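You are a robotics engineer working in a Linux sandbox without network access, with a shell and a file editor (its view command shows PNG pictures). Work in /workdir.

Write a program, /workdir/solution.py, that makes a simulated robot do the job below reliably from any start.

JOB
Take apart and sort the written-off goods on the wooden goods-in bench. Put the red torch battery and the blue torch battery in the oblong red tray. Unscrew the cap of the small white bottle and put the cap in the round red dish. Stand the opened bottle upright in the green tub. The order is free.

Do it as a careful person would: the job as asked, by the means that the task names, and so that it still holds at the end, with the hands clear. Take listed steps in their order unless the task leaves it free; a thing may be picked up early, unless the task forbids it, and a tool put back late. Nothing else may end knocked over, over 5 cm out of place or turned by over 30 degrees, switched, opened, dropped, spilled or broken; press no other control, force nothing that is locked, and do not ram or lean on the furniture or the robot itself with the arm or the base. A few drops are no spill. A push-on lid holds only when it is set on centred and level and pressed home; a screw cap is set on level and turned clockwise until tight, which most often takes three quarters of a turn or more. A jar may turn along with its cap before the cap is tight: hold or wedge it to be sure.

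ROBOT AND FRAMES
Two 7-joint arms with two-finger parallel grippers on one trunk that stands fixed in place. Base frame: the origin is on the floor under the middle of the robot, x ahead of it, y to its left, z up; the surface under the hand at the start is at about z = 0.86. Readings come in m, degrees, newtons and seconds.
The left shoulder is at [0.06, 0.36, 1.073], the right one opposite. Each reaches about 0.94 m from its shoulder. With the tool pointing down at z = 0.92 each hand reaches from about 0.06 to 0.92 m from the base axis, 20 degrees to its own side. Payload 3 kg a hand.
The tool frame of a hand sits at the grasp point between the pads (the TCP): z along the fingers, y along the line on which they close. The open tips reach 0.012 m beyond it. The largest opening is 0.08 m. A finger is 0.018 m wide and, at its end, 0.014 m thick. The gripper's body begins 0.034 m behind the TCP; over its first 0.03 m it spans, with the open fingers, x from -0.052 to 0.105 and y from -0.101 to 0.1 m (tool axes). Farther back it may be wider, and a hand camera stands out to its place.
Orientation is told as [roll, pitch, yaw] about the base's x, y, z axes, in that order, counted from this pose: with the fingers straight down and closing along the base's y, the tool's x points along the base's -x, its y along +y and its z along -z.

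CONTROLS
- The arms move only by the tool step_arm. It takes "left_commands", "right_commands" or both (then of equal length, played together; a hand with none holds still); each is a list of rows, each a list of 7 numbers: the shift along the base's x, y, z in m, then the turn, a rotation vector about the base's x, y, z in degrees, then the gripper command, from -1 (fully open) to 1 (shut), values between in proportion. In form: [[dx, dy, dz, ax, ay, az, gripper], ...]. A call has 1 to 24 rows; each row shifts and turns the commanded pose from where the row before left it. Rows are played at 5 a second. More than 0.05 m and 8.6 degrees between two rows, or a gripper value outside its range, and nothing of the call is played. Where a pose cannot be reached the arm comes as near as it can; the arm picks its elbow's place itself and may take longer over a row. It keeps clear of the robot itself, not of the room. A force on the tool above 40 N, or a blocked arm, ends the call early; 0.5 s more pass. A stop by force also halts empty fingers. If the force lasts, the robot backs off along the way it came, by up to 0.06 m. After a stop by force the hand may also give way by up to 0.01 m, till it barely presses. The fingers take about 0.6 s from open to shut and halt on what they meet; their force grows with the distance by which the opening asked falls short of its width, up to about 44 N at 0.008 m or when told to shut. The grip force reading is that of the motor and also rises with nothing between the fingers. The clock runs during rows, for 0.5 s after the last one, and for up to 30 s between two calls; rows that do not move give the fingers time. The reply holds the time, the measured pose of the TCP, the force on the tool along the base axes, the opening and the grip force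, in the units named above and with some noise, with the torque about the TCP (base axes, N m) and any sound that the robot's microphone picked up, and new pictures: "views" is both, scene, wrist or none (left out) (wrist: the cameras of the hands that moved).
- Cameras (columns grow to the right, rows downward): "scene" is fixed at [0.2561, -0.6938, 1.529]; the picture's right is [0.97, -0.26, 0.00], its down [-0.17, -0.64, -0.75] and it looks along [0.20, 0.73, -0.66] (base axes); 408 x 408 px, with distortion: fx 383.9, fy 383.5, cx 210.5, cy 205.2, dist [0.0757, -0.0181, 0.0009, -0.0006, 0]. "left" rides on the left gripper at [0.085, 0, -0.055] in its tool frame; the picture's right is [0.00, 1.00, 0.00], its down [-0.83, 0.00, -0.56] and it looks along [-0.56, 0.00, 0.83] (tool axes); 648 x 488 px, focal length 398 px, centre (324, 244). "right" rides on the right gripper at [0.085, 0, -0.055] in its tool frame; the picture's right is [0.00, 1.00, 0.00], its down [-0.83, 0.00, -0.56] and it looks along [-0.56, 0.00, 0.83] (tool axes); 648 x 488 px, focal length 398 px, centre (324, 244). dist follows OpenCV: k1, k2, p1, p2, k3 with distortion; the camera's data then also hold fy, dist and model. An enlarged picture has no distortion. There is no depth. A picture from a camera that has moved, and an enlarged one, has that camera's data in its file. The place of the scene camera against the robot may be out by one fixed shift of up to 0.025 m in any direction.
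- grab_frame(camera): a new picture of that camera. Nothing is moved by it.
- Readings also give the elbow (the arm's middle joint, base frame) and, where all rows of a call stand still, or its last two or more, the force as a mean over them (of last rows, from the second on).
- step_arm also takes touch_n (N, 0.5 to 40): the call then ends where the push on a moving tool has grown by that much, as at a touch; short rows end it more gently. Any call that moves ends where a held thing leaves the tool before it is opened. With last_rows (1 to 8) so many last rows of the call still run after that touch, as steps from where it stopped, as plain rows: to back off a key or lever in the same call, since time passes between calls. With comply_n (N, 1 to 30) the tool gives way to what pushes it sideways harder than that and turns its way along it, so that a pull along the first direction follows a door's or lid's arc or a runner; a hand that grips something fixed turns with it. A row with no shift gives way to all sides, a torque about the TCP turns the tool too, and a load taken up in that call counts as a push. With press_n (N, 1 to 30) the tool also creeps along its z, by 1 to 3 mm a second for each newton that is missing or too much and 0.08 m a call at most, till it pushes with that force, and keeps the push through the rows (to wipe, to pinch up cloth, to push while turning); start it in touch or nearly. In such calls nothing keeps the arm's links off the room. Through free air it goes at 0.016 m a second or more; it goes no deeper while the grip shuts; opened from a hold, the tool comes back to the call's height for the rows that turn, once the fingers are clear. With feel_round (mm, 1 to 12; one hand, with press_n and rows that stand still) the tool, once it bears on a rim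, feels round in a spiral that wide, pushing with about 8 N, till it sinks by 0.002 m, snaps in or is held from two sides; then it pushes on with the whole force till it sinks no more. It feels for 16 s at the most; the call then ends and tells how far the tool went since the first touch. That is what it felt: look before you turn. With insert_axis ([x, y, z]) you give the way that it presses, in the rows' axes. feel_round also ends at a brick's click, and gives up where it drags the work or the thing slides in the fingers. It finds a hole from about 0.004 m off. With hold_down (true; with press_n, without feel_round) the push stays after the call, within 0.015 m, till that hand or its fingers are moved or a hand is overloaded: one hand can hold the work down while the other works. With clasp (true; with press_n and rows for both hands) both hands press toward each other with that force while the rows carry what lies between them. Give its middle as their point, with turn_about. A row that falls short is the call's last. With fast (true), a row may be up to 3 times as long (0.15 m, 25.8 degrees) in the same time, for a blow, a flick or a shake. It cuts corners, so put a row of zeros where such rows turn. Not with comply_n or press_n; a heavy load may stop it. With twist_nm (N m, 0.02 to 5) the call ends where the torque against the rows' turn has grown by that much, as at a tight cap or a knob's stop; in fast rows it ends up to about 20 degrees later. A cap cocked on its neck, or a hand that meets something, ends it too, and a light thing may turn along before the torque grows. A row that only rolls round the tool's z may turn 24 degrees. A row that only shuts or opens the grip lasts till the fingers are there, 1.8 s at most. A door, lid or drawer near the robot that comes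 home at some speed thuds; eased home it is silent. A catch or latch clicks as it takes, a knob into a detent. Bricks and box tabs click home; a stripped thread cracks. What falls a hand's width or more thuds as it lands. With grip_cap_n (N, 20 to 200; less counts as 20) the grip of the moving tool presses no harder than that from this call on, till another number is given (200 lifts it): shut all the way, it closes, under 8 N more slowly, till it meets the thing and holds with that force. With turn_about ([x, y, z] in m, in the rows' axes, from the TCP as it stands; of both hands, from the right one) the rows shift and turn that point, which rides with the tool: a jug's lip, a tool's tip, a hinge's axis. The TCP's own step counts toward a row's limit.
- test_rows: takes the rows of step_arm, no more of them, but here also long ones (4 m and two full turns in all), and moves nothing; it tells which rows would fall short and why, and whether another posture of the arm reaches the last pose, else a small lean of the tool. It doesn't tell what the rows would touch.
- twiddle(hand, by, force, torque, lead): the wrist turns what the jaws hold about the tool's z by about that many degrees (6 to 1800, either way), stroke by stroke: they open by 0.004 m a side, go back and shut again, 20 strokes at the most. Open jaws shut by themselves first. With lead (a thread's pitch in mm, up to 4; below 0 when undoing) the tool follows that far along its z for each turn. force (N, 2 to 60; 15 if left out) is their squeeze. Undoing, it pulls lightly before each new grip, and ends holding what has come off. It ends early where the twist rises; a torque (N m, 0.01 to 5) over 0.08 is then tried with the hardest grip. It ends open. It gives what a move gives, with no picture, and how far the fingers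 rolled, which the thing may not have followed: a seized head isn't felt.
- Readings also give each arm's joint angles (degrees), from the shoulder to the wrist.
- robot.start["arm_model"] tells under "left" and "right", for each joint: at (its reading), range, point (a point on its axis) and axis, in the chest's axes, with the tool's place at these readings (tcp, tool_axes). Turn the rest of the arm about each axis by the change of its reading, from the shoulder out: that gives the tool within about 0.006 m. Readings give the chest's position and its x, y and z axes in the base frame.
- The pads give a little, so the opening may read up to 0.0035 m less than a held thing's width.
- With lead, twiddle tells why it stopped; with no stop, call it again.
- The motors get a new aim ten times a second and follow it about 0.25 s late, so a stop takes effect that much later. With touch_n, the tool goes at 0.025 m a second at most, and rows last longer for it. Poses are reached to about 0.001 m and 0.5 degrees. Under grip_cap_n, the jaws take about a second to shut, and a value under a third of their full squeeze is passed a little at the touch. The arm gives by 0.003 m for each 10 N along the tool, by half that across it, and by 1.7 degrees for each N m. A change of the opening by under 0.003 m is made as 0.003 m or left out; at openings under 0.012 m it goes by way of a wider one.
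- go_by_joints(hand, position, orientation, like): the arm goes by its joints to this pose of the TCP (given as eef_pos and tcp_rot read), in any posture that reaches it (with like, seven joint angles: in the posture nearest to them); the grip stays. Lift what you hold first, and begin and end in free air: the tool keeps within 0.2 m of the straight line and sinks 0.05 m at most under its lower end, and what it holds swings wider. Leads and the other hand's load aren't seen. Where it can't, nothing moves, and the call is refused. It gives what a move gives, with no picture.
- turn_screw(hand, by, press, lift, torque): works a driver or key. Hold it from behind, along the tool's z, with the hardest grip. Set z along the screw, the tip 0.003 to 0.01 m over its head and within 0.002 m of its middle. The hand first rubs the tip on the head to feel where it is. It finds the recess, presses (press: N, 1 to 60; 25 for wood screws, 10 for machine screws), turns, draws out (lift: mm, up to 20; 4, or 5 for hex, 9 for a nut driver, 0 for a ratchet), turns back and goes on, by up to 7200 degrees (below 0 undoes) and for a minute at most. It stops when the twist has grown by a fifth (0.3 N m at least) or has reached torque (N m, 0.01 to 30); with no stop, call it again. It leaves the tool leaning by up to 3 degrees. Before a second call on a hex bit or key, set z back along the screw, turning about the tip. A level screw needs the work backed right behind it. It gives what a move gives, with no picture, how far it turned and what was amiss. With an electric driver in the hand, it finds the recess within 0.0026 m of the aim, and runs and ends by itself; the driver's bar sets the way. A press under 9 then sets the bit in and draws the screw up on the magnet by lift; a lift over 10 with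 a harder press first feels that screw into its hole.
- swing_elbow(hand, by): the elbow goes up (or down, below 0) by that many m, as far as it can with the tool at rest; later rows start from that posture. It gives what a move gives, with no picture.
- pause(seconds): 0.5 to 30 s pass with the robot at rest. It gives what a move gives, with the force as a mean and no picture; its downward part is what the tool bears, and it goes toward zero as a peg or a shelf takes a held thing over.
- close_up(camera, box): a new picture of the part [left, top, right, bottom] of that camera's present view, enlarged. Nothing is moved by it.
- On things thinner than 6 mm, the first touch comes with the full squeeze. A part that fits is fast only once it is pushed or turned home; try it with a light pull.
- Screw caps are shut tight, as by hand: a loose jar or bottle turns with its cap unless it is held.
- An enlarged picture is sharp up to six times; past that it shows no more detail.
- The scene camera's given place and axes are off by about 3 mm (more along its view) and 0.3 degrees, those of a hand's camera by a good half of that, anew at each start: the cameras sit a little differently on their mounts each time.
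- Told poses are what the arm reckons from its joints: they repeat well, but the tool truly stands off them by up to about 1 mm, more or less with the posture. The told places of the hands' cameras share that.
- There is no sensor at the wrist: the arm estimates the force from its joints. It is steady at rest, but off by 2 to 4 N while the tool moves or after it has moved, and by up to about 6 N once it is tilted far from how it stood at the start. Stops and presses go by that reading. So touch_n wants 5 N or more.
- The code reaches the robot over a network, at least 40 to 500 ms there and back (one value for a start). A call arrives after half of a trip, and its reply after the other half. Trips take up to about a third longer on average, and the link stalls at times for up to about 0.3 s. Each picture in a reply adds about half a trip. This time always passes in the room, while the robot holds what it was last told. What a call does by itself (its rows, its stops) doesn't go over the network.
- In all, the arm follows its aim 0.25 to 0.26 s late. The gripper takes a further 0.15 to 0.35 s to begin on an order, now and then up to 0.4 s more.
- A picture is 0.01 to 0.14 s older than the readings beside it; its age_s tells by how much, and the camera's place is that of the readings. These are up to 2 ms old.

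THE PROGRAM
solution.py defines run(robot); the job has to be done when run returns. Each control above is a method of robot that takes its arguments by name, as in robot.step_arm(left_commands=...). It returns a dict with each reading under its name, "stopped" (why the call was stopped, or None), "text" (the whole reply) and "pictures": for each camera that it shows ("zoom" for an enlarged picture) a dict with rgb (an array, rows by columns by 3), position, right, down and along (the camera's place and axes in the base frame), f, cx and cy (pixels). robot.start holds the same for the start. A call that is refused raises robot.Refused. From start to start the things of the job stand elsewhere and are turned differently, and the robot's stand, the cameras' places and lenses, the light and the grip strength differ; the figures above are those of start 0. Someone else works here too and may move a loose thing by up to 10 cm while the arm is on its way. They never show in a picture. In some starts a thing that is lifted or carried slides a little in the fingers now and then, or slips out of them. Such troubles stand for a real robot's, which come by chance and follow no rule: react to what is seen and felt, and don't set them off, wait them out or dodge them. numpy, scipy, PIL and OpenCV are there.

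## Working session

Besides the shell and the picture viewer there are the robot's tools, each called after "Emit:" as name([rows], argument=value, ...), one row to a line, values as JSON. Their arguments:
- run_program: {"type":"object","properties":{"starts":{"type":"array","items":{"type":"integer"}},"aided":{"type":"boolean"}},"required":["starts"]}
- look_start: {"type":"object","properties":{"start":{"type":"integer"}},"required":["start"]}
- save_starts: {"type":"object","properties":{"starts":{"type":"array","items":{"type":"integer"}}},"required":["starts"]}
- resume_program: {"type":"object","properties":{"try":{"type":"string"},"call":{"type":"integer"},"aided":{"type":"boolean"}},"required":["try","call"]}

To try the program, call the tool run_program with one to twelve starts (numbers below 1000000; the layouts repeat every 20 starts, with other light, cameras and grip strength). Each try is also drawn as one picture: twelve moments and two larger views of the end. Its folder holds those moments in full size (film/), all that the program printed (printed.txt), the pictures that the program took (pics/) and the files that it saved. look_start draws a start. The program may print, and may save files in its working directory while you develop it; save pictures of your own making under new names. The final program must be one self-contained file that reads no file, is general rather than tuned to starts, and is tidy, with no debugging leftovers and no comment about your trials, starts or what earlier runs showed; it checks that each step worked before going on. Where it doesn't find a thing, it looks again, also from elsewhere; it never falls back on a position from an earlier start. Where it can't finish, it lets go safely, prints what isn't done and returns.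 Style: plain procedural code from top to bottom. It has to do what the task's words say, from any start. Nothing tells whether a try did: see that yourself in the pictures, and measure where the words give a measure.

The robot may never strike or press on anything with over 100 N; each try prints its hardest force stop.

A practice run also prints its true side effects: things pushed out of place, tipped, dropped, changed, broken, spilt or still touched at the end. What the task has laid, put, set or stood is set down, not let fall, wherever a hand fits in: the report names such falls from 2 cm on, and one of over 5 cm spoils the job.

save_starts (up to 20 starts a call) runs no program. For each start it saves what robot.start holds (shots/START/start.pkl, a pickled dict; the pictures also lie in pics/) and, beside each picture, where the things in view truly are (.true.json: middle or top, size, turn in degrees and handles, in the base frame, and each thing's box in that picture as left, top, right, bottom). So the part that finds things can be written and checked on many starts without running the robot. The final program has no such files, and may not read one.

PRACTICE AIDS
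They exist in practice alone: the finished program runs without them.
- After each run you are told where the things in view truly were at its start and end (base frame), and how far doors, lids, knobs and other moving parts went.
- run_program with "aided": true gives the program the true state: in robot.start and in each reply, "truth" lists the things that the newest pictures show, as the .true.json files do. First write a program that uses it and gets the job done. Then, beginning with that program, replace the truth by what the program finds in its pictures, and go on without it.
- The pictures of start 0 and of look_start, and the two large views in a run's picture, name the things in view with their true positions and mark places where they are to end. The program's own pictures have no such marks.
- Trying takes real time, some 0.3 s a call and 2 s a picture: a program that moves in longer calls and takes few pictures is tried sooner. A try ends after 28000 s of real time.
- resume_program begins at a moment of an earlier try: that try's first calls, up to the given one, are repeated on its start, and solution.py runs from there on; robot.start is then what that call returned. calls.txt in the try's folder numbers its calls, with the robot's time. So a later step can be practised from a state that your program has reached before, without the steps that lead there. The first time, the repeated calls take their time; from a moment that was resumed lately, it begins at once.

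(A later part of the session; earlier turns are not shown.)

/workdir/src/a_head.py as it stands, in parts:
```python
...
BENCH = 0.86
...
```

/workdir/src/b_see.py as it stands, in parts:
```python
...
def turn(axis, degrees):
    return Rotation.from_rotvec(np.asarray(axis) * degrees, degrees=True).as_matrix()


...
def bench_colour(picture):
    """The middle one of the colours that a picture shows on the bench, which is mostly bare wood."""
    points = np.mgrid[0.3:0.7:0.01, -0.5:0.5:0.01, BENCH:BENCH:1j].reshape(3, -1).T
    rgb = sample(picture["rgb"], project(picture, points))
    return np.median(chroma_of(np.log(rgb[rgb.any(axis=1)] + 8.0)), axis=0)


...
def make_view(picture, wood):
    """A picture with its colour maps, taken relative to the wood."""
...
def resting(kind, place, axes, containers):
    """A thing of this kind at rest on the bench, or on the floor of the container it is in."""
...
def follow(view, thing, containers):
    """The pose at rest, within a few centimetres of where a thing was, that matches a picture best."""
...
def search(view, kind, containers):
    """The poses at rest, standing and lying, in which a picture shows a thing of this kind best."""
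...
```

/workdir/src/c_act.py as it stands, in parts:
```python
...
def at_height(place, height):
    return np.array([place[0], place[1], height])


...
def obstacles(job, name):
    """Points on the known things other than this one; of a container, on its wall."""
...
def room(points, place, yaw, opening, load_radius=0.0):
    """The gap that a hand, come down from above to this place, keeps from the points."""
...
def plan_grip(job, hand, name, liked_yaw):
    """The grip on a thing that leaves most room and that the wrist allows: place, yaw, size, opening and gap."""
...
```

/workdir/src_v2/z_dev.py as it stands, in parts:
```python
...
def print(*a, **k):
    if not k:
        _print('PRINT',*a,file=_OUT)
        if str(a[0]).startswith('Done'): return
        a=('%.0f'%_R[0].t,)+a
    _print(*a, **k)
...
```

View /workdir/v/m.png

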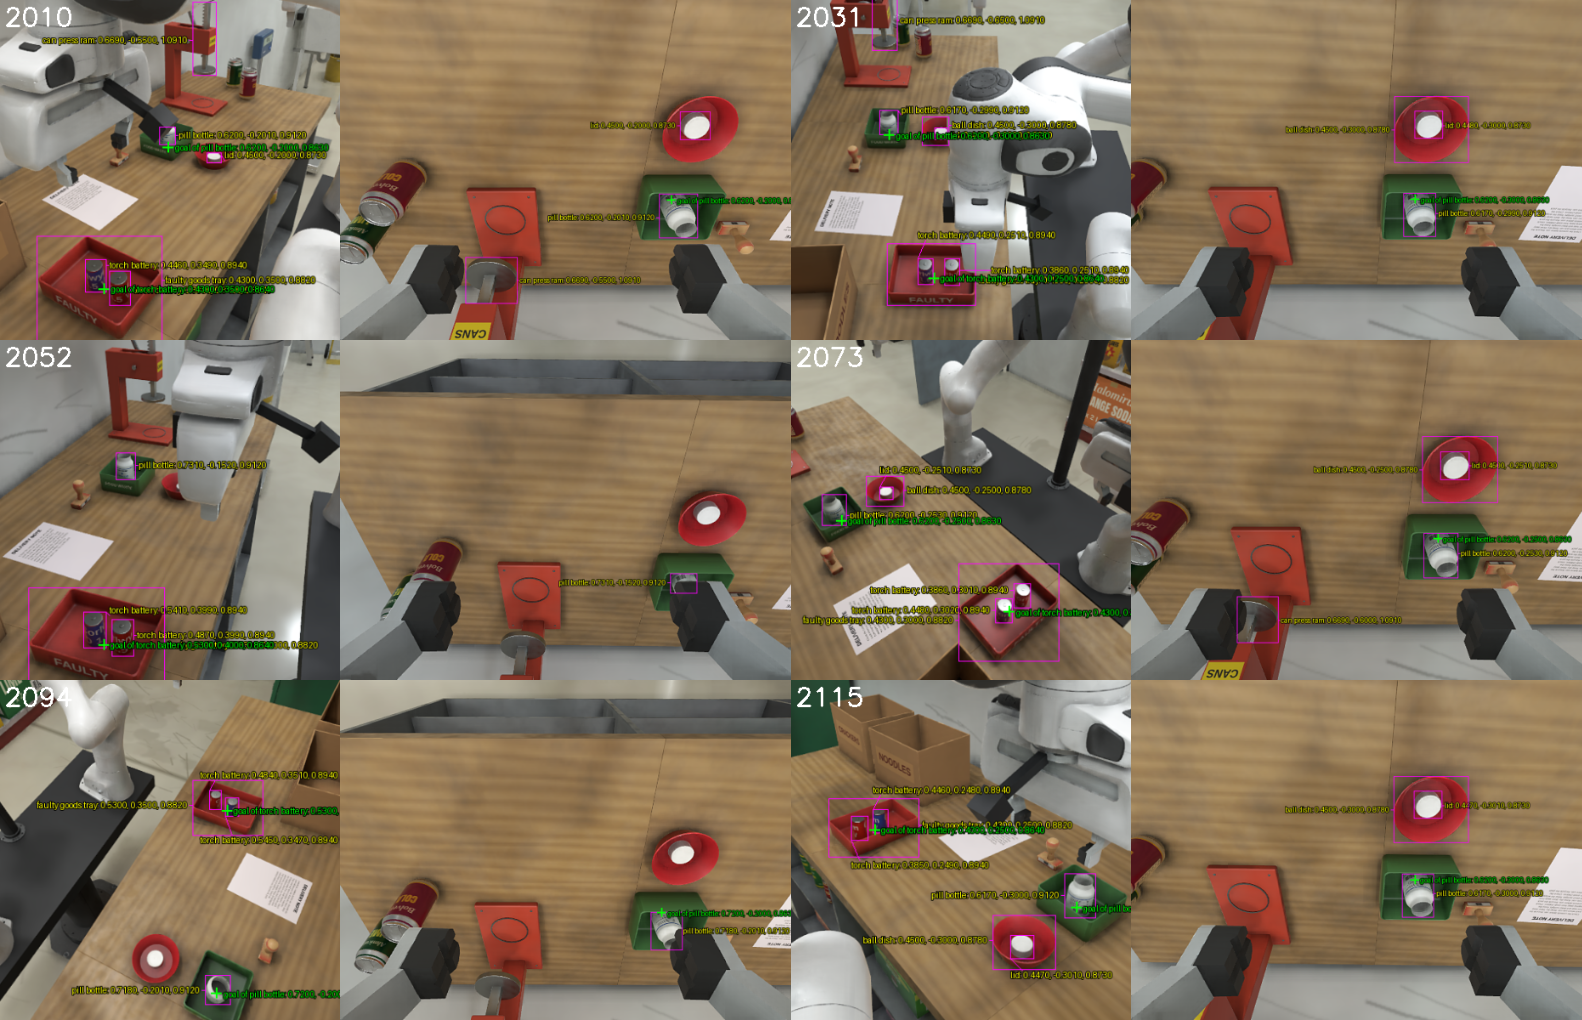

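View /workdir/v/m2.png

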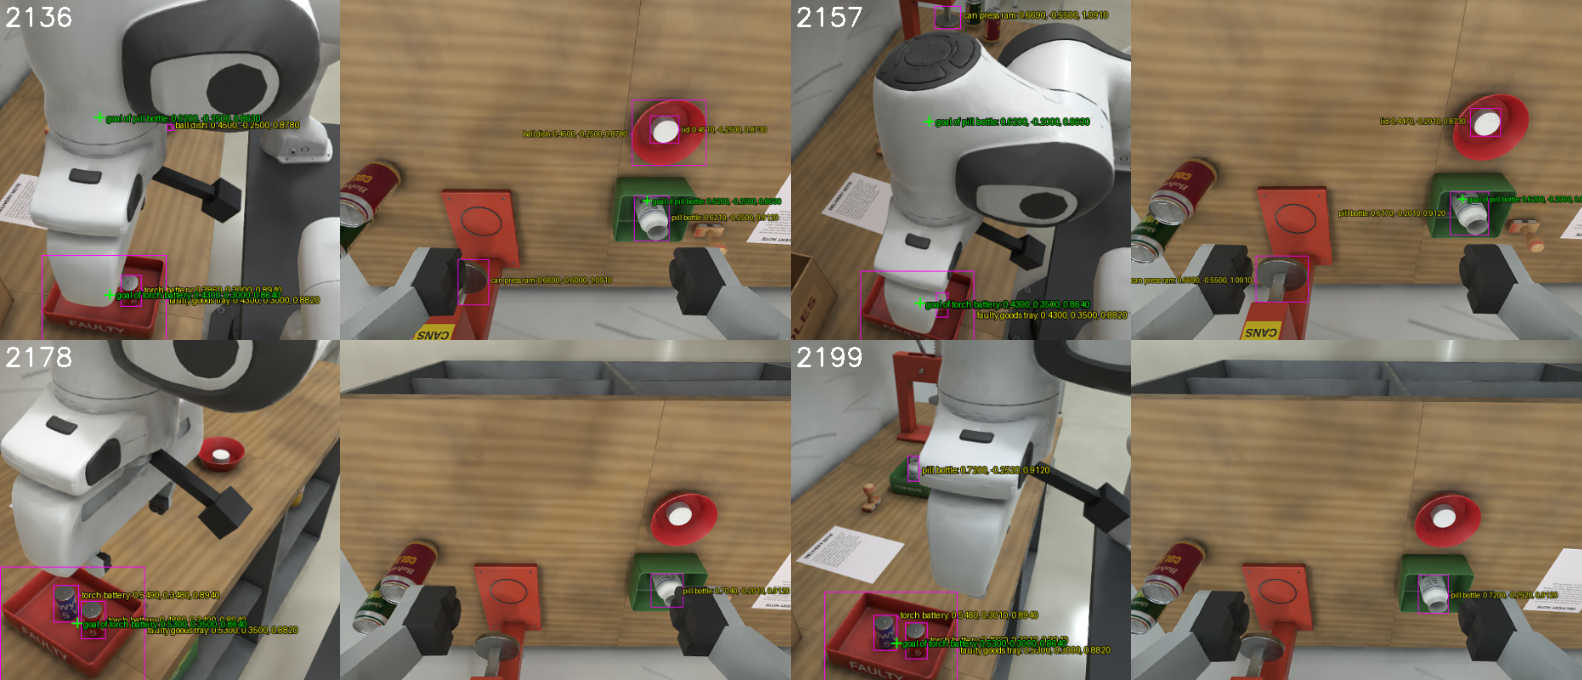

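Emit:
run_program(starts=[3000,3021,3042,3063,3084,3105,3126,3147,3168,3189])

```text
start 3000: the program ran to its end; ended at 349 s after 176 calls; force stops 0; side effects: none; picture: runs/034_start3000/film.png
truly, at the start (base frame, m): torch battery middle [0.37, 0.05, 0.89], turned 180.0 degrees; faulty goods tray top [0.43, 0.25, 0.864], turned -180.0 degrees; torch battery middle [0.49, 0.06, 0.89], turned 180.0 degrees; pill bottle middle [0.47, -0.1, 0.908], turned -180.0 degrees; ball dish top [0.45, -0.3, 0.864], turned 180.0 degrees; food waste tub top [0.62, -0.3, 0.863], turned -180.0 degrees; food waste tub middle [0.62, -0.3, 0.89], turned -180.0 degrees; ball dish middle [0.45, -0.3, 0.878], turned 180.0 degrees; faulty goods tray middle [0.43, 0.25, 0.882], turned -180.0 degrees; lid middle [0.47, -0.1, 0.95], turned 180.0 degrees; delivery note middle [0.65, 0.04, 0.86], turned -94.0 degrees; rubber stamp middle [0.7, -0.15, 0.899], turned -90.0 degrees; empty carton middle [0.7, 0.42, 0.95], turned -87.0 degrees
truly, at the end (base frame, m): torch battery middle [0.385, 0.252, 0.894], turned -180.0 degrees; faulty goods tray top [0.43, 0.25, 0.864], turned -180.0 degrees; torch battery middle [0.445, 0.251, 0.894], turned 180.0 degrees; pill bottle middle [0.637, -0.301, 0.912], turned -180.0 degrees; ball dish top [0.45, -0.3, 0.864], turned -180.0 degrees; food waste tub top [0.62, -0.3, 0.863], turned -180.0 degrees; lid middle [0.451, -0.302, 0.873], turned 0.0 degrees; ball dish middle [0.45, -0.3, 0.878], turned -180.0 degrees; faulty goods tray middle [0.43, 0.25, 0.882], turned -180.0 degrees
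Mishap: the red battery is not where it was expected.
Done: the bottle into the tub.
Done: the cap into the dish.
Done: the blue battery into the tray.
Done: the red battery into the tray.

start 3021: the program ran to its end; ended at 313 s after 178 calls; force stops 0; side effects: none; picture: runs/034_start3021/film.png
truly, at the start (base frame, m): torch battery middle [0.37, 0.0, 0.89], turned 180.0 degrees; faulty goods tray top [0.43, 0.2, 0.864], turned 180.0 degrees; torch battery middle [0.49, 0.01, 0.89], turned 180.0 degrees; pill bottle middle [0.47, -0.15, 0.908], turned 180.0 degrees; ball dish top [0.45, -0.35, 0.864], turned 180.0 degrees; food waste tub top [0.62, -0.35, 0.863], turned 180.0 degrees; food waste tub middle [0.62, -0.35, 0.89], turned 180.0 degrees; lid middle [0.47, -0.15, 0.95], turned 180.0 degrees; ball dish middle [0.45, -0.35, 0.878], turned 180.0 degrees; delivery note middle [0.65, -0.01, 0.86], turned -94.0 degrees; rubber stamp middle [0.7, -0.2, 0.899], turned -90.0 degrees; faulty goods tray middle [0.43, 0.2, 0.882], turned 180.0 degrees; empty carton middle [0.7, 0.37, 0.95], turned -87.0 degrees; can press ram middle [0.669, -0.7, 1.091], slid to 0.0 (shut 0.0, open 0.105)
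truly, at the end (base frame, m): torch battery middle [0.388, 0.199, 0.894], turned -163.0 degrees; faulty goods tray top [0.43, 0.2, 0.864], turned 180.0 degrees; torch battery middle [0.447, 0.197, 0.894], turned -180.0 degrees; pill bottle middle [0.628, -0.352, 0.912], turned 179.0 degrees; ball dish top [0.45, -0.35, 0.864], turned 180.0 degrees; food waste tub top [0.62, -0.35, 0.863], turned 180.0 degrees; lid middle [0.452, -0.351, 0.873], turned -14.0 degrees; ball dish middle [0.45, -0.35, 0.878], turned 180.0 degrees; faulty goods tray middle [0.43, 0.2, 0.882], turned 180.0 degrees
truly, parts that move: can press ram slides from 0 (shut) to 105 (open) mm: 0 at the start, 0 to 0 on the way, 0 at the end
Mishap: the red battery is not where it was expected.
Done: the bottle into the tub.
Done: the cap into the dish.
Done: the blue battery into the tray.
Done: the red battery into the tray.

start 3042: the program ran to its end; ended at 337 s after 176 calls; force stops 0; side effects: none; picture: runs/034_start3042/film.png
truly, at the start (base frame, m): torch battery middle [0.37, 0.05, 0.89], turned 180.0 degrees; faulty goods tray top [0.43, 0.25, 0.864], turned -180.0 degrees; torch battery middle [0.49, 0.06, 0.89], turned 180.0 degrees; pill bottle middle [0.47, -0.1, 0.908], turned -180.0 degrees; ball dish top [0.45, -0.3, 0.864], turned 180.0 degrees; food waste tub top [0.62, -0.3, 0.863], turned -180.0 degrees; ball dish middle [0.45, -0.3, 0.878], turned 180.0 degrees; lid middle [0.47, -0.1, 0.95], turned 180.0 degrees; food waste tub middle [0.62, -0.3, 0.89], turned -180.0 degrees; faulty goods tray middle [0.43, 0.25, 0.882], turned -180.0 degrees; delivery note middle [0.65, 0.04, 0.86], turned -94.0 degrees; rubber stamp middle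 [0.7, -0.15, 0.899], turned -90.0 degrees; empty carton middle [0.7, 0.42, 0.95], turned -87.0 degrees
truly, at the end (base frame, m): torch battery middle [0.385, 0.25, 0.894], turned 179.0 degrees; faulty goods tray top [0.43, 0.25, 0.864], turned -180.0 degrees; torch battery middle [0.444, 0.251, 0.894], turned 180.0 degrees; pill bottle middle [0.618, -0.299, 0.912], turned -175.0 degrees; ball dish top [0.45, -0.3, 0.864], turned -180.0 degrees; food waste tub top [0.62, -0.3, 0.863], turned 180.0 degrees; lid middle [0.447, -0.299, 0.873], turned -14.0 degrees; ball dish middle [0.45, -0.3, 0.878], turned -180.0 degrees; faulty goods tray middle [0.43, 0.25, 0.882], turned -180.0 degrees
Mishap: the blue battery is not where it was expected.
Done: the bottle into the tub.
Done: the cap into the dish.
Done: the blue battery into the tray.
Done: the red battery into the tray.

start 3063: the program ran to its end; ended at 343 s after 164 calls; force stops 0; side effects: none; picture: runs/034_start3063/film.png
truly, at the start (base frame, m): torch battery middle [0.37, 0.0, 0.89], turned 180.0 degrees; faulty goods tray top [0.43, 0.2, 0.864], turned -180.0 degrees; torch battery middle [0.49, 0.01, 0.89], turned 180.0 degrees; pill bottle middle [0.47, -0.15, 0.908], turned -180.0 degrees; ball dish top [0.45, -0.35, 0.864], turned 180.0 degrees; food waste tub top [0.62, -0.35, 0.863], turned -180.0 degrees; lid middle [0.47, -0.15, 0.95], turned 180.0 degrees; ball dish middle [0.45, -0.35, 0.878], turned 180.0 degrees; food waste tub middle [0.62, -0.35, 0.89], turned -180.0 degrees; delivery note middle [0.65, -0.01, 0.86], turned -94.0 degrees; empty carton middle [0.7, 0.37, 0.95], turned -87.0 degrees; faulty goods tray middle [0.43, 0.2, 0.882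], turned -180.0 degrees; rubber stamp middle [0.7, -0.2, 0.899], turned -90.0 degrees
truly, at the end (base frame, m): torch battery middle [0.385, 0.201, 0.894], turned 180.0 degrees; faulty goods tray top [0.43, 0.2, 0.864], turned 180.0 degrees; torch battery middle [0.445, 0.2, 0.894], turned -180.0 degrees; pill bottle middle [0.617, -0.351, 0.912], turned -171.0 degrees; ball dish top [0.45, -0.351, 0.864], turned -180.0 degrees; food waste tub top [0.62, -0.35, 0.863], turned 180.0 degrees; lid middle [0.447, -0.352, 0.873], turned 0.0 degrees; ball dish middle [0.45, -0.351, 0.878], turned -180.0 degrees; faulty goods tray middle [0.43, 0.2, 0.882], turned 180.0 degrees
Done: the bottle into the tub.
Done: the cap into the dish.
Done: the blue battery into the tray.
Done: the red battery into the tray.

start 3084: the program ran to its end; ended at 371 s after 203 calls; force stops 0; side effects: none; picture: runs/034_start3084/film.png
truly, at the start (base frame, m): torch battery middle [0.37, 0.1, 0.89], turned 180.0 degrees; faulty goods tray top [0.43, 0.3, 0.864], turned 180.0 degrees; torch battery middle [0.49, 0.11, 0.89], turned 180.0 degrees; pill bottle middle [0.47, -0.05, 0.908], turned 180.0 degrees; ball dish top [0.45, -0.25, 0.864], turned 180.0 degrees; food waste tub top [0.62, -0.25, 0.863], turned 180.0 degrees; lid middle [0.47, -0.05, 0.95], turned 180.0 degrees; food waste tub middle [0.62, -0.25, 0.89], turned 180.0 degrees; delivery note middle [0.65, 0.09, 0.86], turned -94.0 degrees; ball dish middle [0.45, -0.25, 0.878], turned 180.0 degrees; faulty goods tray middle [0.43, 0.3, 0.882], turned 180.0 degrees; rubber stamp middle [0.7, -0.1, 0.899], turned -90.0 degrees; empty carton middle [0.7, 0.47, 0.95], turned -87.0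 degrees
truly, at the end (base frame, m): torch battery middle [0.387, 0.298, 0.894], turned -180.0 degrees; faulty goods tray top [0.43, 0.3, 0.864], turned 180.0 degrees; torch battery middle [0.448, 0.298, 0.894], turned 180.0 degrees; pill bottle middle [0.618, -0.251, 0.912], turned 47.0 degrees; ball dish top [0.45, -0.25, 0.864], turned 180.0 degrees; food waste tub top [0.62, -0.25, 0.863], turned 180.0 degrees; faulty goods tray middle [0.43, 0.3, 0.882], turned 180.0 degrees; can press ram middle [0.669, -0.6, 1.091], slid to 0.0 (shut 0.0, open 0.105); lid middle [0.448, -0.251, 0.873], turned -1.0 degrees; ball dish middle [0.45, -0.25, 0.878], turned 180.0 degrees
truly, parts that move: can press ram slides from 0 (shut) to 105 (open) mm: 0 at the start, 0 to 0 on the way, 0 at the end
Mishap: the bottle slipped out of the right hand.
Done: the bottle into the tub.
Done: the cap into the dish.
Done: the blue battery into the tray.
Done: the red battery into the tray.

start 3105: the program ran to its end; ended at 289 s after 164 calls; force stops 0; side effects: none; picture: runs/034_start3105/film.png
truly, at the start (base frame, m): torch battery middle [0.42, 0.05, 0.89], turned 180.0 degrees; faulty goods tray top [0.48, 0.25, 0.864], turned -180.0 degrees; torch battery middle [0.54, 0.06, 0.89], turned 180.0 degrees; pill bottle middle [0.52, -0.1, 0.908], turned -180.0 degrees; ball dish top [0.5, -0.3, 0.864], turned 180.0 degrees; food waste tub top [0.67, -0.3, 0.863], turned -180.0 degrees; ball dish middle [0.5, -0.3, 0.878], turned 180.0 degrees; faulty goods tray middle [0.48, 0.25, 0.882], turned -180.0 degrees; food waste tub middle [0.67, -0.3, 0.89], turned -180.0 degrees; lid middle [0.52, -0.1, 0.95], turned 180.0 degrees; delivery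 note middle [0.7, 0.04, 0.86], turned -94.0 degrees; rubber stamp middle [0.75, -0.15, 0.899], turned -90.0 degrees; empty carton middle [0.75, 0.42, 0.95], turned -87.0 degrees
truly, at the end (base frame, m): torch battery middle [0.434, 0.249, 0.894], turned -180.0 degrees; faulty goods tray top [0.48, 0.25, 0.864], turned 180.0 degrees; torch battery middle [0.495, 0.248, 0.894], turned 180.0 degrees; pill bottle middle [0.667, -0.299, 0.912], turned -165.0 degrees; ball dish top [0.5, -0.299, 0.864], turned -180.0 degrees; food waste tub top [0.67, -0.3, 0.863], turned 180.0 degrees; lid middle [0.495, -0.298, 0.873], turned -15.0 degrees; ball dish middle [0.5, -0.299, 0.878], turned -180.0 degrees; faulty goods tray middle [0.48, 0.25, 0.882], turned 180.0 degrees
Done: the bottle into the tub.
Done: the cap into the dish.
Done: the blue battery into the tray.
Done: the red battery into the tray.

start 3126: the program ran to its end; ended at 340 s after 184 calls; force stops 0; side effects: none; picture: runs/034_start3126/film.png
truly, at the start (base frame, m): torch battery middle [0.47, 0.1, 0.89], turned 180.0 degrees; faulty goods tray top [0.53, 0.3, 0.864], turned 180.0 degrees; torch battery middle [0.59, 0.11, 0.89], turned 180.0 degrees; pill bottle middle [0.57, -0.05, 0.908], turned 180.0 degrees; ball dish top [0.55, -0.25, 0.864], turned 180.0 degrees; food waste tub top [0.72, -0.25, 0.863], turned 180.0 degrees; faulty goods tray middle [0.53, 0.3, 0.882], turned 180.0 degrees; lid middle [0.57, -0.05, 0.95], turned 180.0 degrees; ball dish middle [0.55, -0.25, 0.878], turned 180.0 degrees; food waste tub middle [0.72, -0.25, 0.89], turned 180.0 degrees; delivery note middle [0.75, 0.09, 0.86], turned -94.0 degrees; rubber stamp middle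 [0.8, -0.1, 0.899], turned -90.0 degrees; empty carton middle [0.8, 0.47, 0.95], turned -87.0 degrees; can press ram middle [0.769, -0.6, 1.091], slid to 0.0 (shut 0.0, open 0.105)
truly, at the end (base frame, m): torch battery middle [0.485, 0.303, 0.88], turned -90.0 degrees; faulty goods tray top [0.53, 0.3, 0.864], turned 180.0 degrees; torch battery middle [0.545, 0.302, 0.894], turned 180.0 degrees; pill bottle middle [0.718, -0.251, 0.912], turned 180.0 degrees; ball dish top [0.55, -0.25, 0.864], turned 180.0 degrees; faulty goods tray middle [0.53, 0.3, 0.882], turned 180.0 degrees
truly, parts that move: can press ram slides from 0 (shut) to 105 (open) mm: 0 at the start, 0 to 0 on the way, 0 at the end; can press lever turns from 0 (shut) to 135 (open) degrees: 0 at the start, 0 to 0 on the way, 0 at the end
Mishap: the red battery slipped out of the left hand.
Done: the bottle into the tub.
Done: the cap into the dish.
Done: the blue battery into the tray.
Done: the red battery into the tray.

start 3147: the program ran to its end; ended at 614 s after 336 calls; force stops 0; side effects: none; picture: runs/034_start3147/film.png
truly, at the start (base frame, m): torch battery middle [0.47, 0.1, 0.89], turned 180.0 degrees; faulty goods tray top [0.53, 0.3, 0.864], turned 180.0 degrees; torch battery middle [0.59, 0.11, 0.89], turned 180.0 degrees; pill bottle middle [0.57, -0.05, 0.908], turned 180.0 degrees; ball dish top [0.55, -0.25, 0.864], turned 180.0 degrees; food waste tub top [0.72, -0.25, 0.863], turned 180.0 degrees; faulty goods tray middle [0.53, 0.3, 0.882], turned 180.0 degrees; ball dish middle [0.55, -0.25, 0.878], turned 180.0 degrees; lid middle [0.57, -0.05, 0.95], turned 180.0 degrees; empty carton middle [0.8, 0.47, 0.95], turned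 -87.0 degrees; food waste tub middle [0.72, -0.25, 0.89], turned 180.0 degrees; delivery note middle [0.75, 0.09, 0.86], turned -94.0 degrees; rubber stamp middle [0.8, -0.1, 0.899], turned -90.0 degrees
truly, at the end (base frame, m): torch battery middle [0.485, 0.298, 0.894], turned 180.0 degrees; faulty goods tray top [0.53, 0.3, 0.864], turned -180.0 degrees; torch battery middle [0.542, 0.298, 0.88], turned 90.0 degrees; pill bottle middle [0.717, -0.251, 0.912], turned -177.0 degrees; ball dish top [0.55, -0.23, 0.864], turned 175.0 degrees; food waste tub top [0.72, -0.25, 0.863], turned 180.0 degrees; faulty goods tray middle [0.53, 0.3, 0.882], turned -180.0 degrees
truly, parts that move: can press ram slides from 0 (shut) to 105 (open) mm: 0 at the start, 0 to 0 on the way, 0 at the end
Mishap: the cap slipped out of the right hand.
Mishap: the cap could not be reached without touching something.
Mishap: the cap could not be reached without touching something.
Mishap: the blue battery slipped out of the left hand.
Mishap: the red battery slipped out of the left hand.
Mishap: the cap could not be reached without touching something.
Mishap: the right hand got no grip on the cap.
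Mishap: the cap could not be reached without touching something.
Mishap: the cap is not where it was expected.
Mishap: the cap is not where it was expected.
Done: the bottle into the tub.
Not done: the cap into the dish.
Done: the blue battery into the tray.
Done: the red battery into the tray.

start 3168: the program ran to its end; ended at 307 s after 164 calls; force stops 0; side effects: none; picture: runs/034_start3168/film.png
truly, at the start (base frame, m): torch battery middle [0.37, 0.05, 0.89], turned 180.0 degrees; faulty goods tray top [0.43, 0.25, 0.864], turned -180.0 degrees; torch battery middle [0.49, 0.06, 0.89], turned 180.0 degrees; pill bottle middle [0.47, -0.1, 0.908], turned -180.0 degrees; ball dish top [0.45, -0.3, 0.864], turned 180.0 degrees; food waste tub top [0.62, -0.3, 0.863], turned -180.0 degrees; food waste tub middle [0.62, -0.3, 0.89], turned -180.0 degrees; lid middle [0.47, -0.1, 0.95], turned 180.0 degrees; ball dish middle [0.45, -0.3, 0.878], turned 180.0 degrees; rubber stamp middle [0.7, -0.15, 0.899], turned -90.0 degrees; empty carton middle [0.7, 0.42, 0.95], turned -87.0 degrees; faulty goods tray middle [0.43, 0.25, 0.882], turned -180.0 degrees; delivery note middle [0.65, 0.04, 0.86], turned -94.0 degrees
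truly, at the end (base frame, m): torch battery middle [0.386, 0.252, 0.894], turned -180.0 degrees; faulty goods tray top [0.43, 0.25, 0.864], turned -180.0 degrees; torch battery middle [0.446, 0.251, 0.894], turned -180.0 degrees; pill bottle middle [0.62, -0.3, 0.912], turned -180.0 degrees; ball dish top [0.45, -0.3, 0.864], turned -180.0 degrees; food waste tub top [0.62, -0.3, 0.863], turned 180.0 degrees; lid middle [0.45, -0.3, 0.873], turned 0.0 degrees; ball dish middle [0.45, -0.3, 0.878], turned -180.0 degrees; faulty goods tray middle [0.43, 0.25, 0.882], turned -180.0 degrees
Done: the bottle into the tub.
Done: the cap into the dish.
Done: the blue battery into the tray.
Done: the red battery into the tray.

start 3189: the program ran to its end; ended at 381 s after 183 calls; force stops 0; side effects: none; picture: runs/034_start3189/film.png
truly, at the start (base frame, m): torch battery middle [0.42, 0.05, 0.89], turned 180.0 degrees; faulty goods tray top [0.48, 0.25, 0.864], turned -180.0 degrees; torch battery middle [0.54, 0.06, 0.89], turned 180.0 degrees; pill bottle middle [0.52, -0.1, 0.908], turned -180.0 degrees; ball dish top [0.5, -0.3, 0.864], turned 180.0 degrees; food waste tub top [0.67, -0.3, 0.863], turned -180.0 degrees; ball dish middle [0.5, -0.3, 0.878], turned 180.0 degrees; lid middle [0.52, -0.1, 0.95], turned 180.0 degrees; food waste tub middle [0.67, -0.3, 0.89], turned -180.0 degrees; delivery note middle [0.7, 0.04, 0.86], turned -94.0 degrees; faulty goods tray middle [0.48, 0.25, 0.882], turned -180.0 degrees; can press ram middle [0.719, -0.65, 1.091], slid to 0.0 (shut 0.0, open 0.105); empty carton middle [0.75, 0.42, 0.95], turned -87.0 degrees; rubber stamp middle [0.75, -0.15, 0.899], turned -90.0 degrees
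truly, at the end (base frame, m): torch battery middle [0.435, 0.252, 0.881], turned 90.0 degrees; faulty goods tray top [0.48, 0.25, 0.864], turned -180.0 degrees; torch battery middle [0.497, 0.251, 0.894], turned 180.0 degrees; pill bottle middle [0.671, -0.301, 0.912], turned -176.0 degrees; ball dish top [0.5, -0.3, 0.864], turned 180.0 degrees; food waste tub top [0.67, -0.3, 0.863], turned 180.0 degrees; lid middle [0.5, -0.301, 0.873], turned 0.0 degrees; ball dish middle [0.5, -0.3, 0.878], turned 180.0 degrees; faulty goods tray middle [0.48, 0.25, 0.882], turned -180.0 degrees
truly, parts that move: can press ram slides from 0 (shut) to 105 (open) mm: 0 at the start, 0 to 0 on the way, 0 at the end
Mishap: the red battery slipped out of the left hand.
Done: the bottle into the tub.
Done: the cap into the dish.
Done: the blue battery into the tray.
Done: the red battery into the tray.
```

```bash
cd /workdir && ls runs/034_start3147/pics | grep png | tr '\n' ' '; sed -n 30,125p runs/034_start3147/calls.txt | tr '\n' ';' | cut -c1-2600
```

```text
000_left.png 000_right.png 000_scene.png 005_left.png 010_right.png 014_right.png 019_right.png 024_right.png 050_right.png 054_right.png 071_right.png 075_right.png 089_right.png 092_right.png 098_right.png 106_right.png 111_left.png 115_right.png 119_right.png 125_right.png 133_right.png 137_left.png 142_right.png 146_left.png 152_left.png 156_left.png 165_left.png 168_left.png 174_left.png 178_left.png 185_left.png 189_left.png 202_left.png 206_left.png 211_left.png 215_left.png 224_left.png 227_left.png 233_left.png 237_left.png 244_left.png 248_left.png 261_left.png 265_right.png 271_right.png 278_right.png 282_left.png 287_right.png 290_right.png 295_right.png 299_right.png 307_right.png 311_left.png 315_right.png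 319_right.png 324_right.png 331_right.png 336_left.png 340_right.png 343_right.png 348_right.png 353_right.png 357_left.png 361_right.png 364_right.png 369_right.png 375_left.png 379_right.png 30 58.5 s pause;31 60.1 s step_arm;32 84.1 s twiddle;33 86.4 s step_arm;34 90.1 s step_arm;35 91.8 s pause;36 95.9 s step_arm;37 97.1 s pause;38 97.3 s grab_frame;39 100.3 s step_arm;40 101.5 s pause;41 101.7 s grab_frame;42 103.5 s step_arm;43 105.4 s step_arm;44 107.9 s step_arm;45 109.1 s pause;46 111.1 s step_arm;47 114.2 s step_arm;48 116.1 s step_arm;49 119.6 s step_arm;50 122.9 s step_arm;51 125.3 s step_arm;52 130.2 s step_arm;53 131.4 s pause;54 131.6 s grab_frame;55 132.7 s step_arm;56 133.6 s step_arm;57 134.8 s pause;58 134.9 s grab_frame;59 139.2 s step_arm;60 141.8 s step_arm;61 143.5 s pause;62 145.0 s step_arm;63 146.9 s step_arm;64 150.2 s step_arm;65 151.4 s pause;66 153.7 s step_arm;67 154.6 s step_arm;68 155.8 s pause;69 156.0 s grab_frame;70 158.1 s step_arm;71 159.3 s pause;72 159.5 s grab_frame;73 161.0 s step_arm;74 166.5 s step_arm;75 167.8 s step_arm;76 169.0 s pause;77 169.2 s grab_frame;78 170.3 s step_arm;79 173.6 s step_arm;80 175.3 s pause;81 177.2 s step_arm;82 179.7 s step_arm;83 180.9 s pause;84 181.1 s grab_frame;85 183.7 s step_arm;86 185.9 s step_arm;87 187.1 s pause;88 187.3 s grab_frame;89 189.6 s step_arm;90 191.7 s step_arm;91 192.9 s pause;92 193.1 s grab_frame;93 197.6 s step_arm;94 198.8 s pause;95 199.0 s grab_frame;96 202.1 s step_arm;97 207.6 s step_arm;98 208.7 s step_arm;99 209.9 s pause;100 210.1 s grab_frame;101 211.1 s step_arm;102 213.6 s step_arm;103 215.3 s pause;104 217.0 s step_arm;105 219.5 s step_arm;106 220.7 s pause;107 220.9 s grab_frame;108 223.4 s step_arm;109 225.5 s step_arm;110 226.7 s pause;111 226.9 s grab_frame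;112 229.2 s step_arm;113 231.3 s step_arm;114 232.4 s pause;115 232.7 s grab_frame;116 235.6 s step_arm;117 239.3 s step_arm;118 240.5 s pause;119 240.7 s grab_frame;120 242.2 s step_arm;121 247.7 s step_arm;122 248.6 s step_arm;123 249.8 s pause;124 250.0 s grab_frame;125 251.0 s step_arm;
```

View /workdir/runs/034_start3147/film.png

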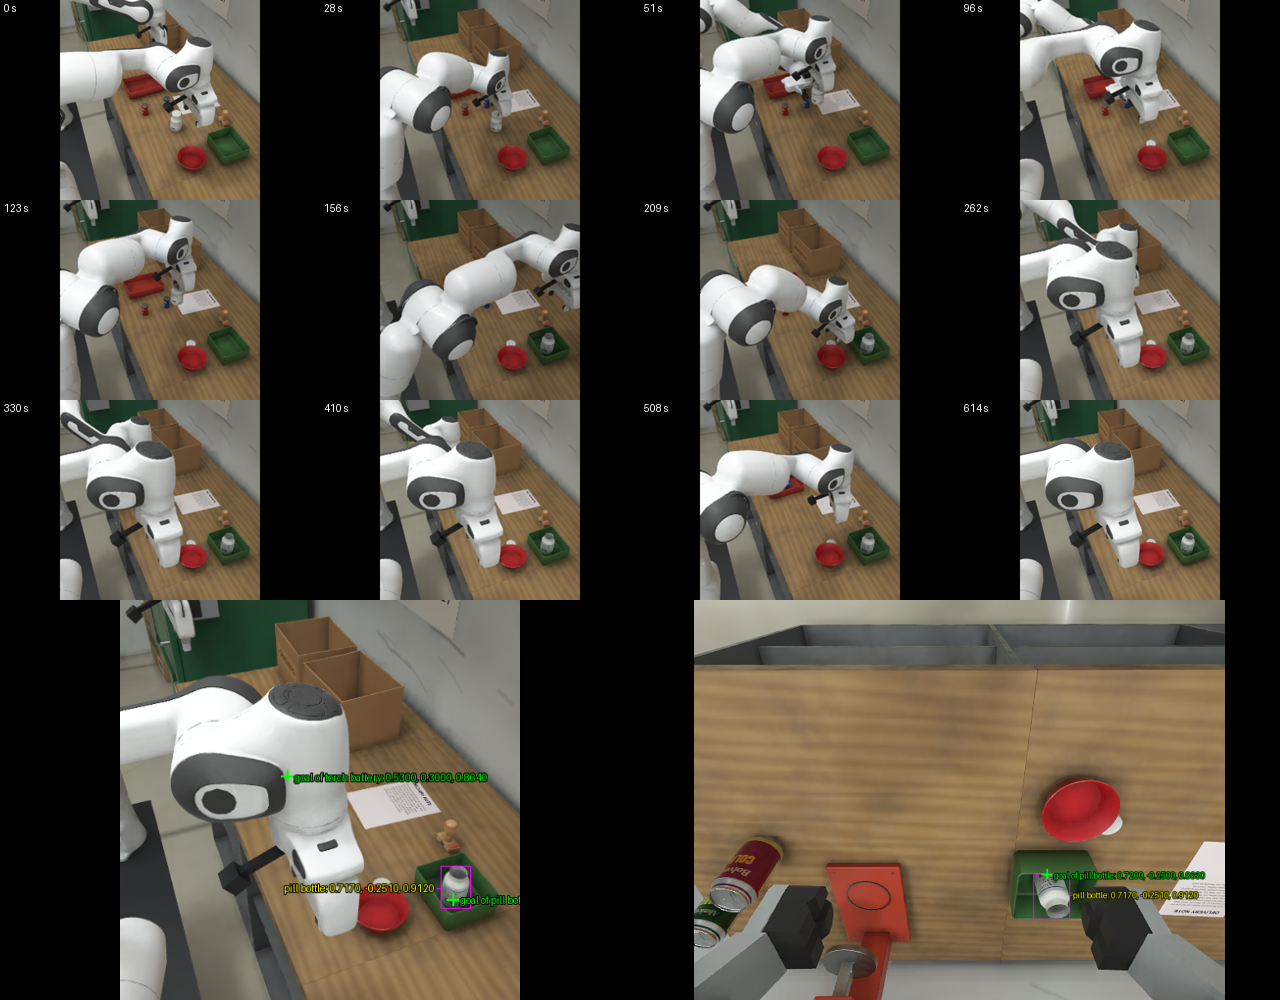

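```bash
cd /workdir && python3 - <<'E'
import cv2,numpy as np
n=['050','098','106','119','125','133','271','278','290','295','299','343']
ims=[]
for k in n:
    im=cv2.imread(f'runs/034_start3147/pics/{k}_right.png'); cv2.putText(im,k,(5,30),0,1,(255,255,255),2); ims.append(cv2.resize(im,None,fx=0.6,fy=0.6))
cv2.imwrite('v/m.png',np.vstack([np.hstack(ims[i:i+4]) for i in (0,4,8)]))
E
```

```text
(no output)
```

View /workdir/v/m.png

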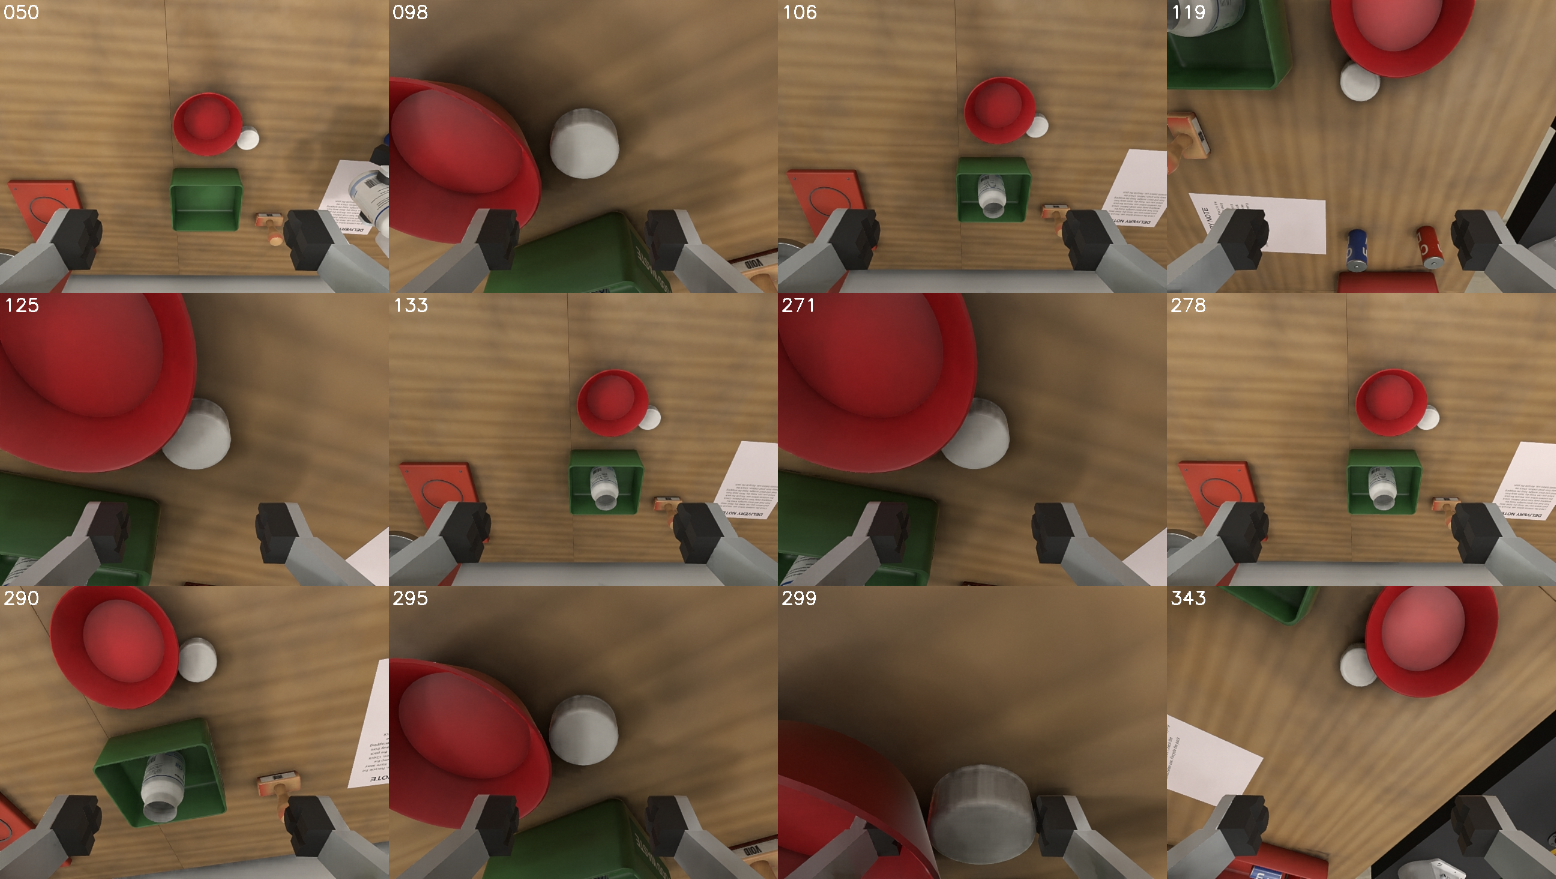

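```bash
cd /workdir && cat > off.py <<'E'
import json,numpy as np,cv2
exec(open('src/a_head.py').read()+open('src/b_see.py').read()+open('src/c_act.py').read())
def pic(d,k,h='right'):
    j=json.load(open(f'{d}/pics/{k}_{h}.json')); p={x:np.array(j[x]) for x in ('position','right','down','along')}
    p.update({x:j[x] for x in ('f','cx','cy')}); p['rgb']=cv2.imread(f'{d}/pics/{k}_{h}.png')[...,::-1].copy(); return p
E
python3 - <<'E'
exec(open('off.py').read())
d='runs/034_start3147'
print(list(json.load(open(d+'/pics/343_right.json'))))
wood=bench_colour(pic(d,'000'))
tub=resting('tub',[0.72,-0.25],turn(Z,90),[])
v=make_view(pic(d,'106'),wood); tub=max(search(v,'tub',[]),key=lambda t:t['score']); print('tub',tub['middle'],tub['axes'][:,0])
ims=[]
for k,dy in (('106',-0.25),('119',-0.25),('125',-0.25),('340',-0.23),('343',-0.23),('348',-0.23),('353',-0.23),('361',-0.23),('364',-0.23),('369',-0.23)):
    p=pic(d,k); v=make_view(p,wood); dish=resting('dish',[0.55,dy],np.eye(3),[])
    r=search(v,'cap',[dish,tub]); t=max(r,key=lambda t:t['score'])
    if k in('106','340'): cap=r[0]
    f=follow(v,cap,[dish,tub]); f2=follow(v,cap,[resting('dish',[0.55,-0.25],np.eye(3),[]),tub])
    print(k,p['position'].round(3),[(x['middle'].round(3).tolist(),round(x['score'],2)) for x in r],'follow',f['middle'].round(3),round(f['score'],2),'stale dish',f2['middle'].round(3),round(f2['score'],2))
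    if k=='106':
        job={'things':{'dish':dish,'tub':tub,'cap':cap,'bottle':resting('open bottle',[0.717,-0.25],np.eye(3),[tub])},'load':{'left':None,'right':None}}
        print(plan_grip(job,'right','cap',0)); pts=obstacles(job,'cap')
        print([(y,round(room(pts,at_height(cap['middle'],BENCH+0.017),y,0.0695),3)) for y in range(-90,181,15)])
    im=p['rgb'][...,::-1].copy(); cv2.putText(im,k,(5,30),0,1,(255,255,255),2); ims.append(cv2.resize(im,None,fx=0.5,fy=0.5))
cv2.imwrite('v/m.png',np.vstack([np.hstack(ims[i:i+4]) for i in (2,6)]))
E
```

```text
['position', 'right', 'down', 'along', 'f', 'cx', 'cy', 'age_s']
tub [ 0.7175 -0.2525  0.8895] [2.03837999e-16 1.00000000e+00 0.00000000e+00]
106 [ 0.402 -0.293  1.271] [([0.585, -0.172, 0.868], 0.66), ([0.581, -0.176, 0.881], 0.72)] follow [ 0.585 -0.172  0.868] 0.66 stale dish [ 0.585 -0.172  0.868] 0.66
{'place': array([ 0.585, -0.172,  0.877]), 'yaw': np.float64(-30.0), 'size': 0.0435, 'gap': np.float64(-0.006136387180072353), 'opening': np.float64(0.0535), 'merit': np.float64(-0.007036387180072353)}
[(-90, np.float64(-0.008)), (-75, np.float64(-0.008)), (-60, np.float64(-0.008)), (-45, np.float64(-0.01)), (-30, np.float64(-0.006)), (-15, np.float64(-0.01)), (0, np.float64(-0.009)), (15, np.float64(-0.008)), (30, np.float64(-0.008)), (45, np.float64(-0.008)), (60, np.float64(-0.008)), (75, np.float64(-0.008)), (90, np.float64(-0.008)), (105, np.float64(-0.008)), (120, np.float64(-0.008)), (135, np.float64(-0.01)), (150, np.float64(-0.008)), (165, np.float64(-0.01)), (180, np.float64(-0.009))]
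119 [ 0.585 -0.261  1.124] [([0.586, -0.174, 0.868], 0.73), ([0.587, -0.176, 0.881], 0.75)] follow [ 0.586 -0.174  0.868] 0.73 stale dish [ 0.586 -0.174  0.868] 0.73
125 [ 0.504 -0.196  0.994] [([0.583, -0.174, 0.868], 0.66), ([0.646, -0.094, 0.881], 0.67)] follow [ 0.583 -0.174  0.868] 0.66 stale dish [ 0.583 -0.174  0.868] 0.66
340 [ 0.253 -0.22   1.336] [([0.81, 0.024, 0.868], 0.57), ([0.578, -0.165, 0.881], 0.69)] follow [0.81  0.024 0.868] 0.57 stale dish [0.81  0.024 0.868] 0.57
343 [ 0.633 -0.245  1.125] [([0.589, -0.168, 0.868], 0.71), ([0.594, -0.168, 0.881], 0.55)] follow [0.81  0.024 0.868] 0.36 stale dish [0.81  0.024 0.868] 0.36
348 [ 0.612 -0.247  0.996] [([0.642, -0.057, 0.868], 0.42), ([0.502, -0.104, 0.881], 0.43)] follow [0.81  0.024 0.868] 0.36 stale dish [0.81  0.024 0.868] 0.36
353 [ 0.412 -0.285  1.271] [([0.933, -0.76, 0.868], 0.56), ([0.699, -0.261, 0.885], 0.52)] follow [0.823 0.031 0.868] 0.31 stale dish [0.823 0.031 0.868] 0.31
361 [ 0.252 -0.22   1.336] [([0.811, 0.026, 0.868], 0.56), ([0.578, -0.166, 0.881], 0.69)] follow [0.811 0.026 0.868] 0.56 stale dish [0.811 0.026 0.868] 0.56
364 [ 0.633 -0.245  1.123] [([0.589, -0.168, 0.868], 0.7), ([0.594, -0.168, 0.881], 0.55)] follow [0.81  0.024 0.868] 0.36 stale dish [0.81  0.024 0.868] 0.36
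369 [ 0.613 -0.247  0.993] [([0.643, -0.061, 0.868], 0.41), ([0.638, -0.072, 0.881], 0.45)] follow [0.81  0.024 0.868] 0.36 stale dish [0.81  0.024 0.868] 0.36
```

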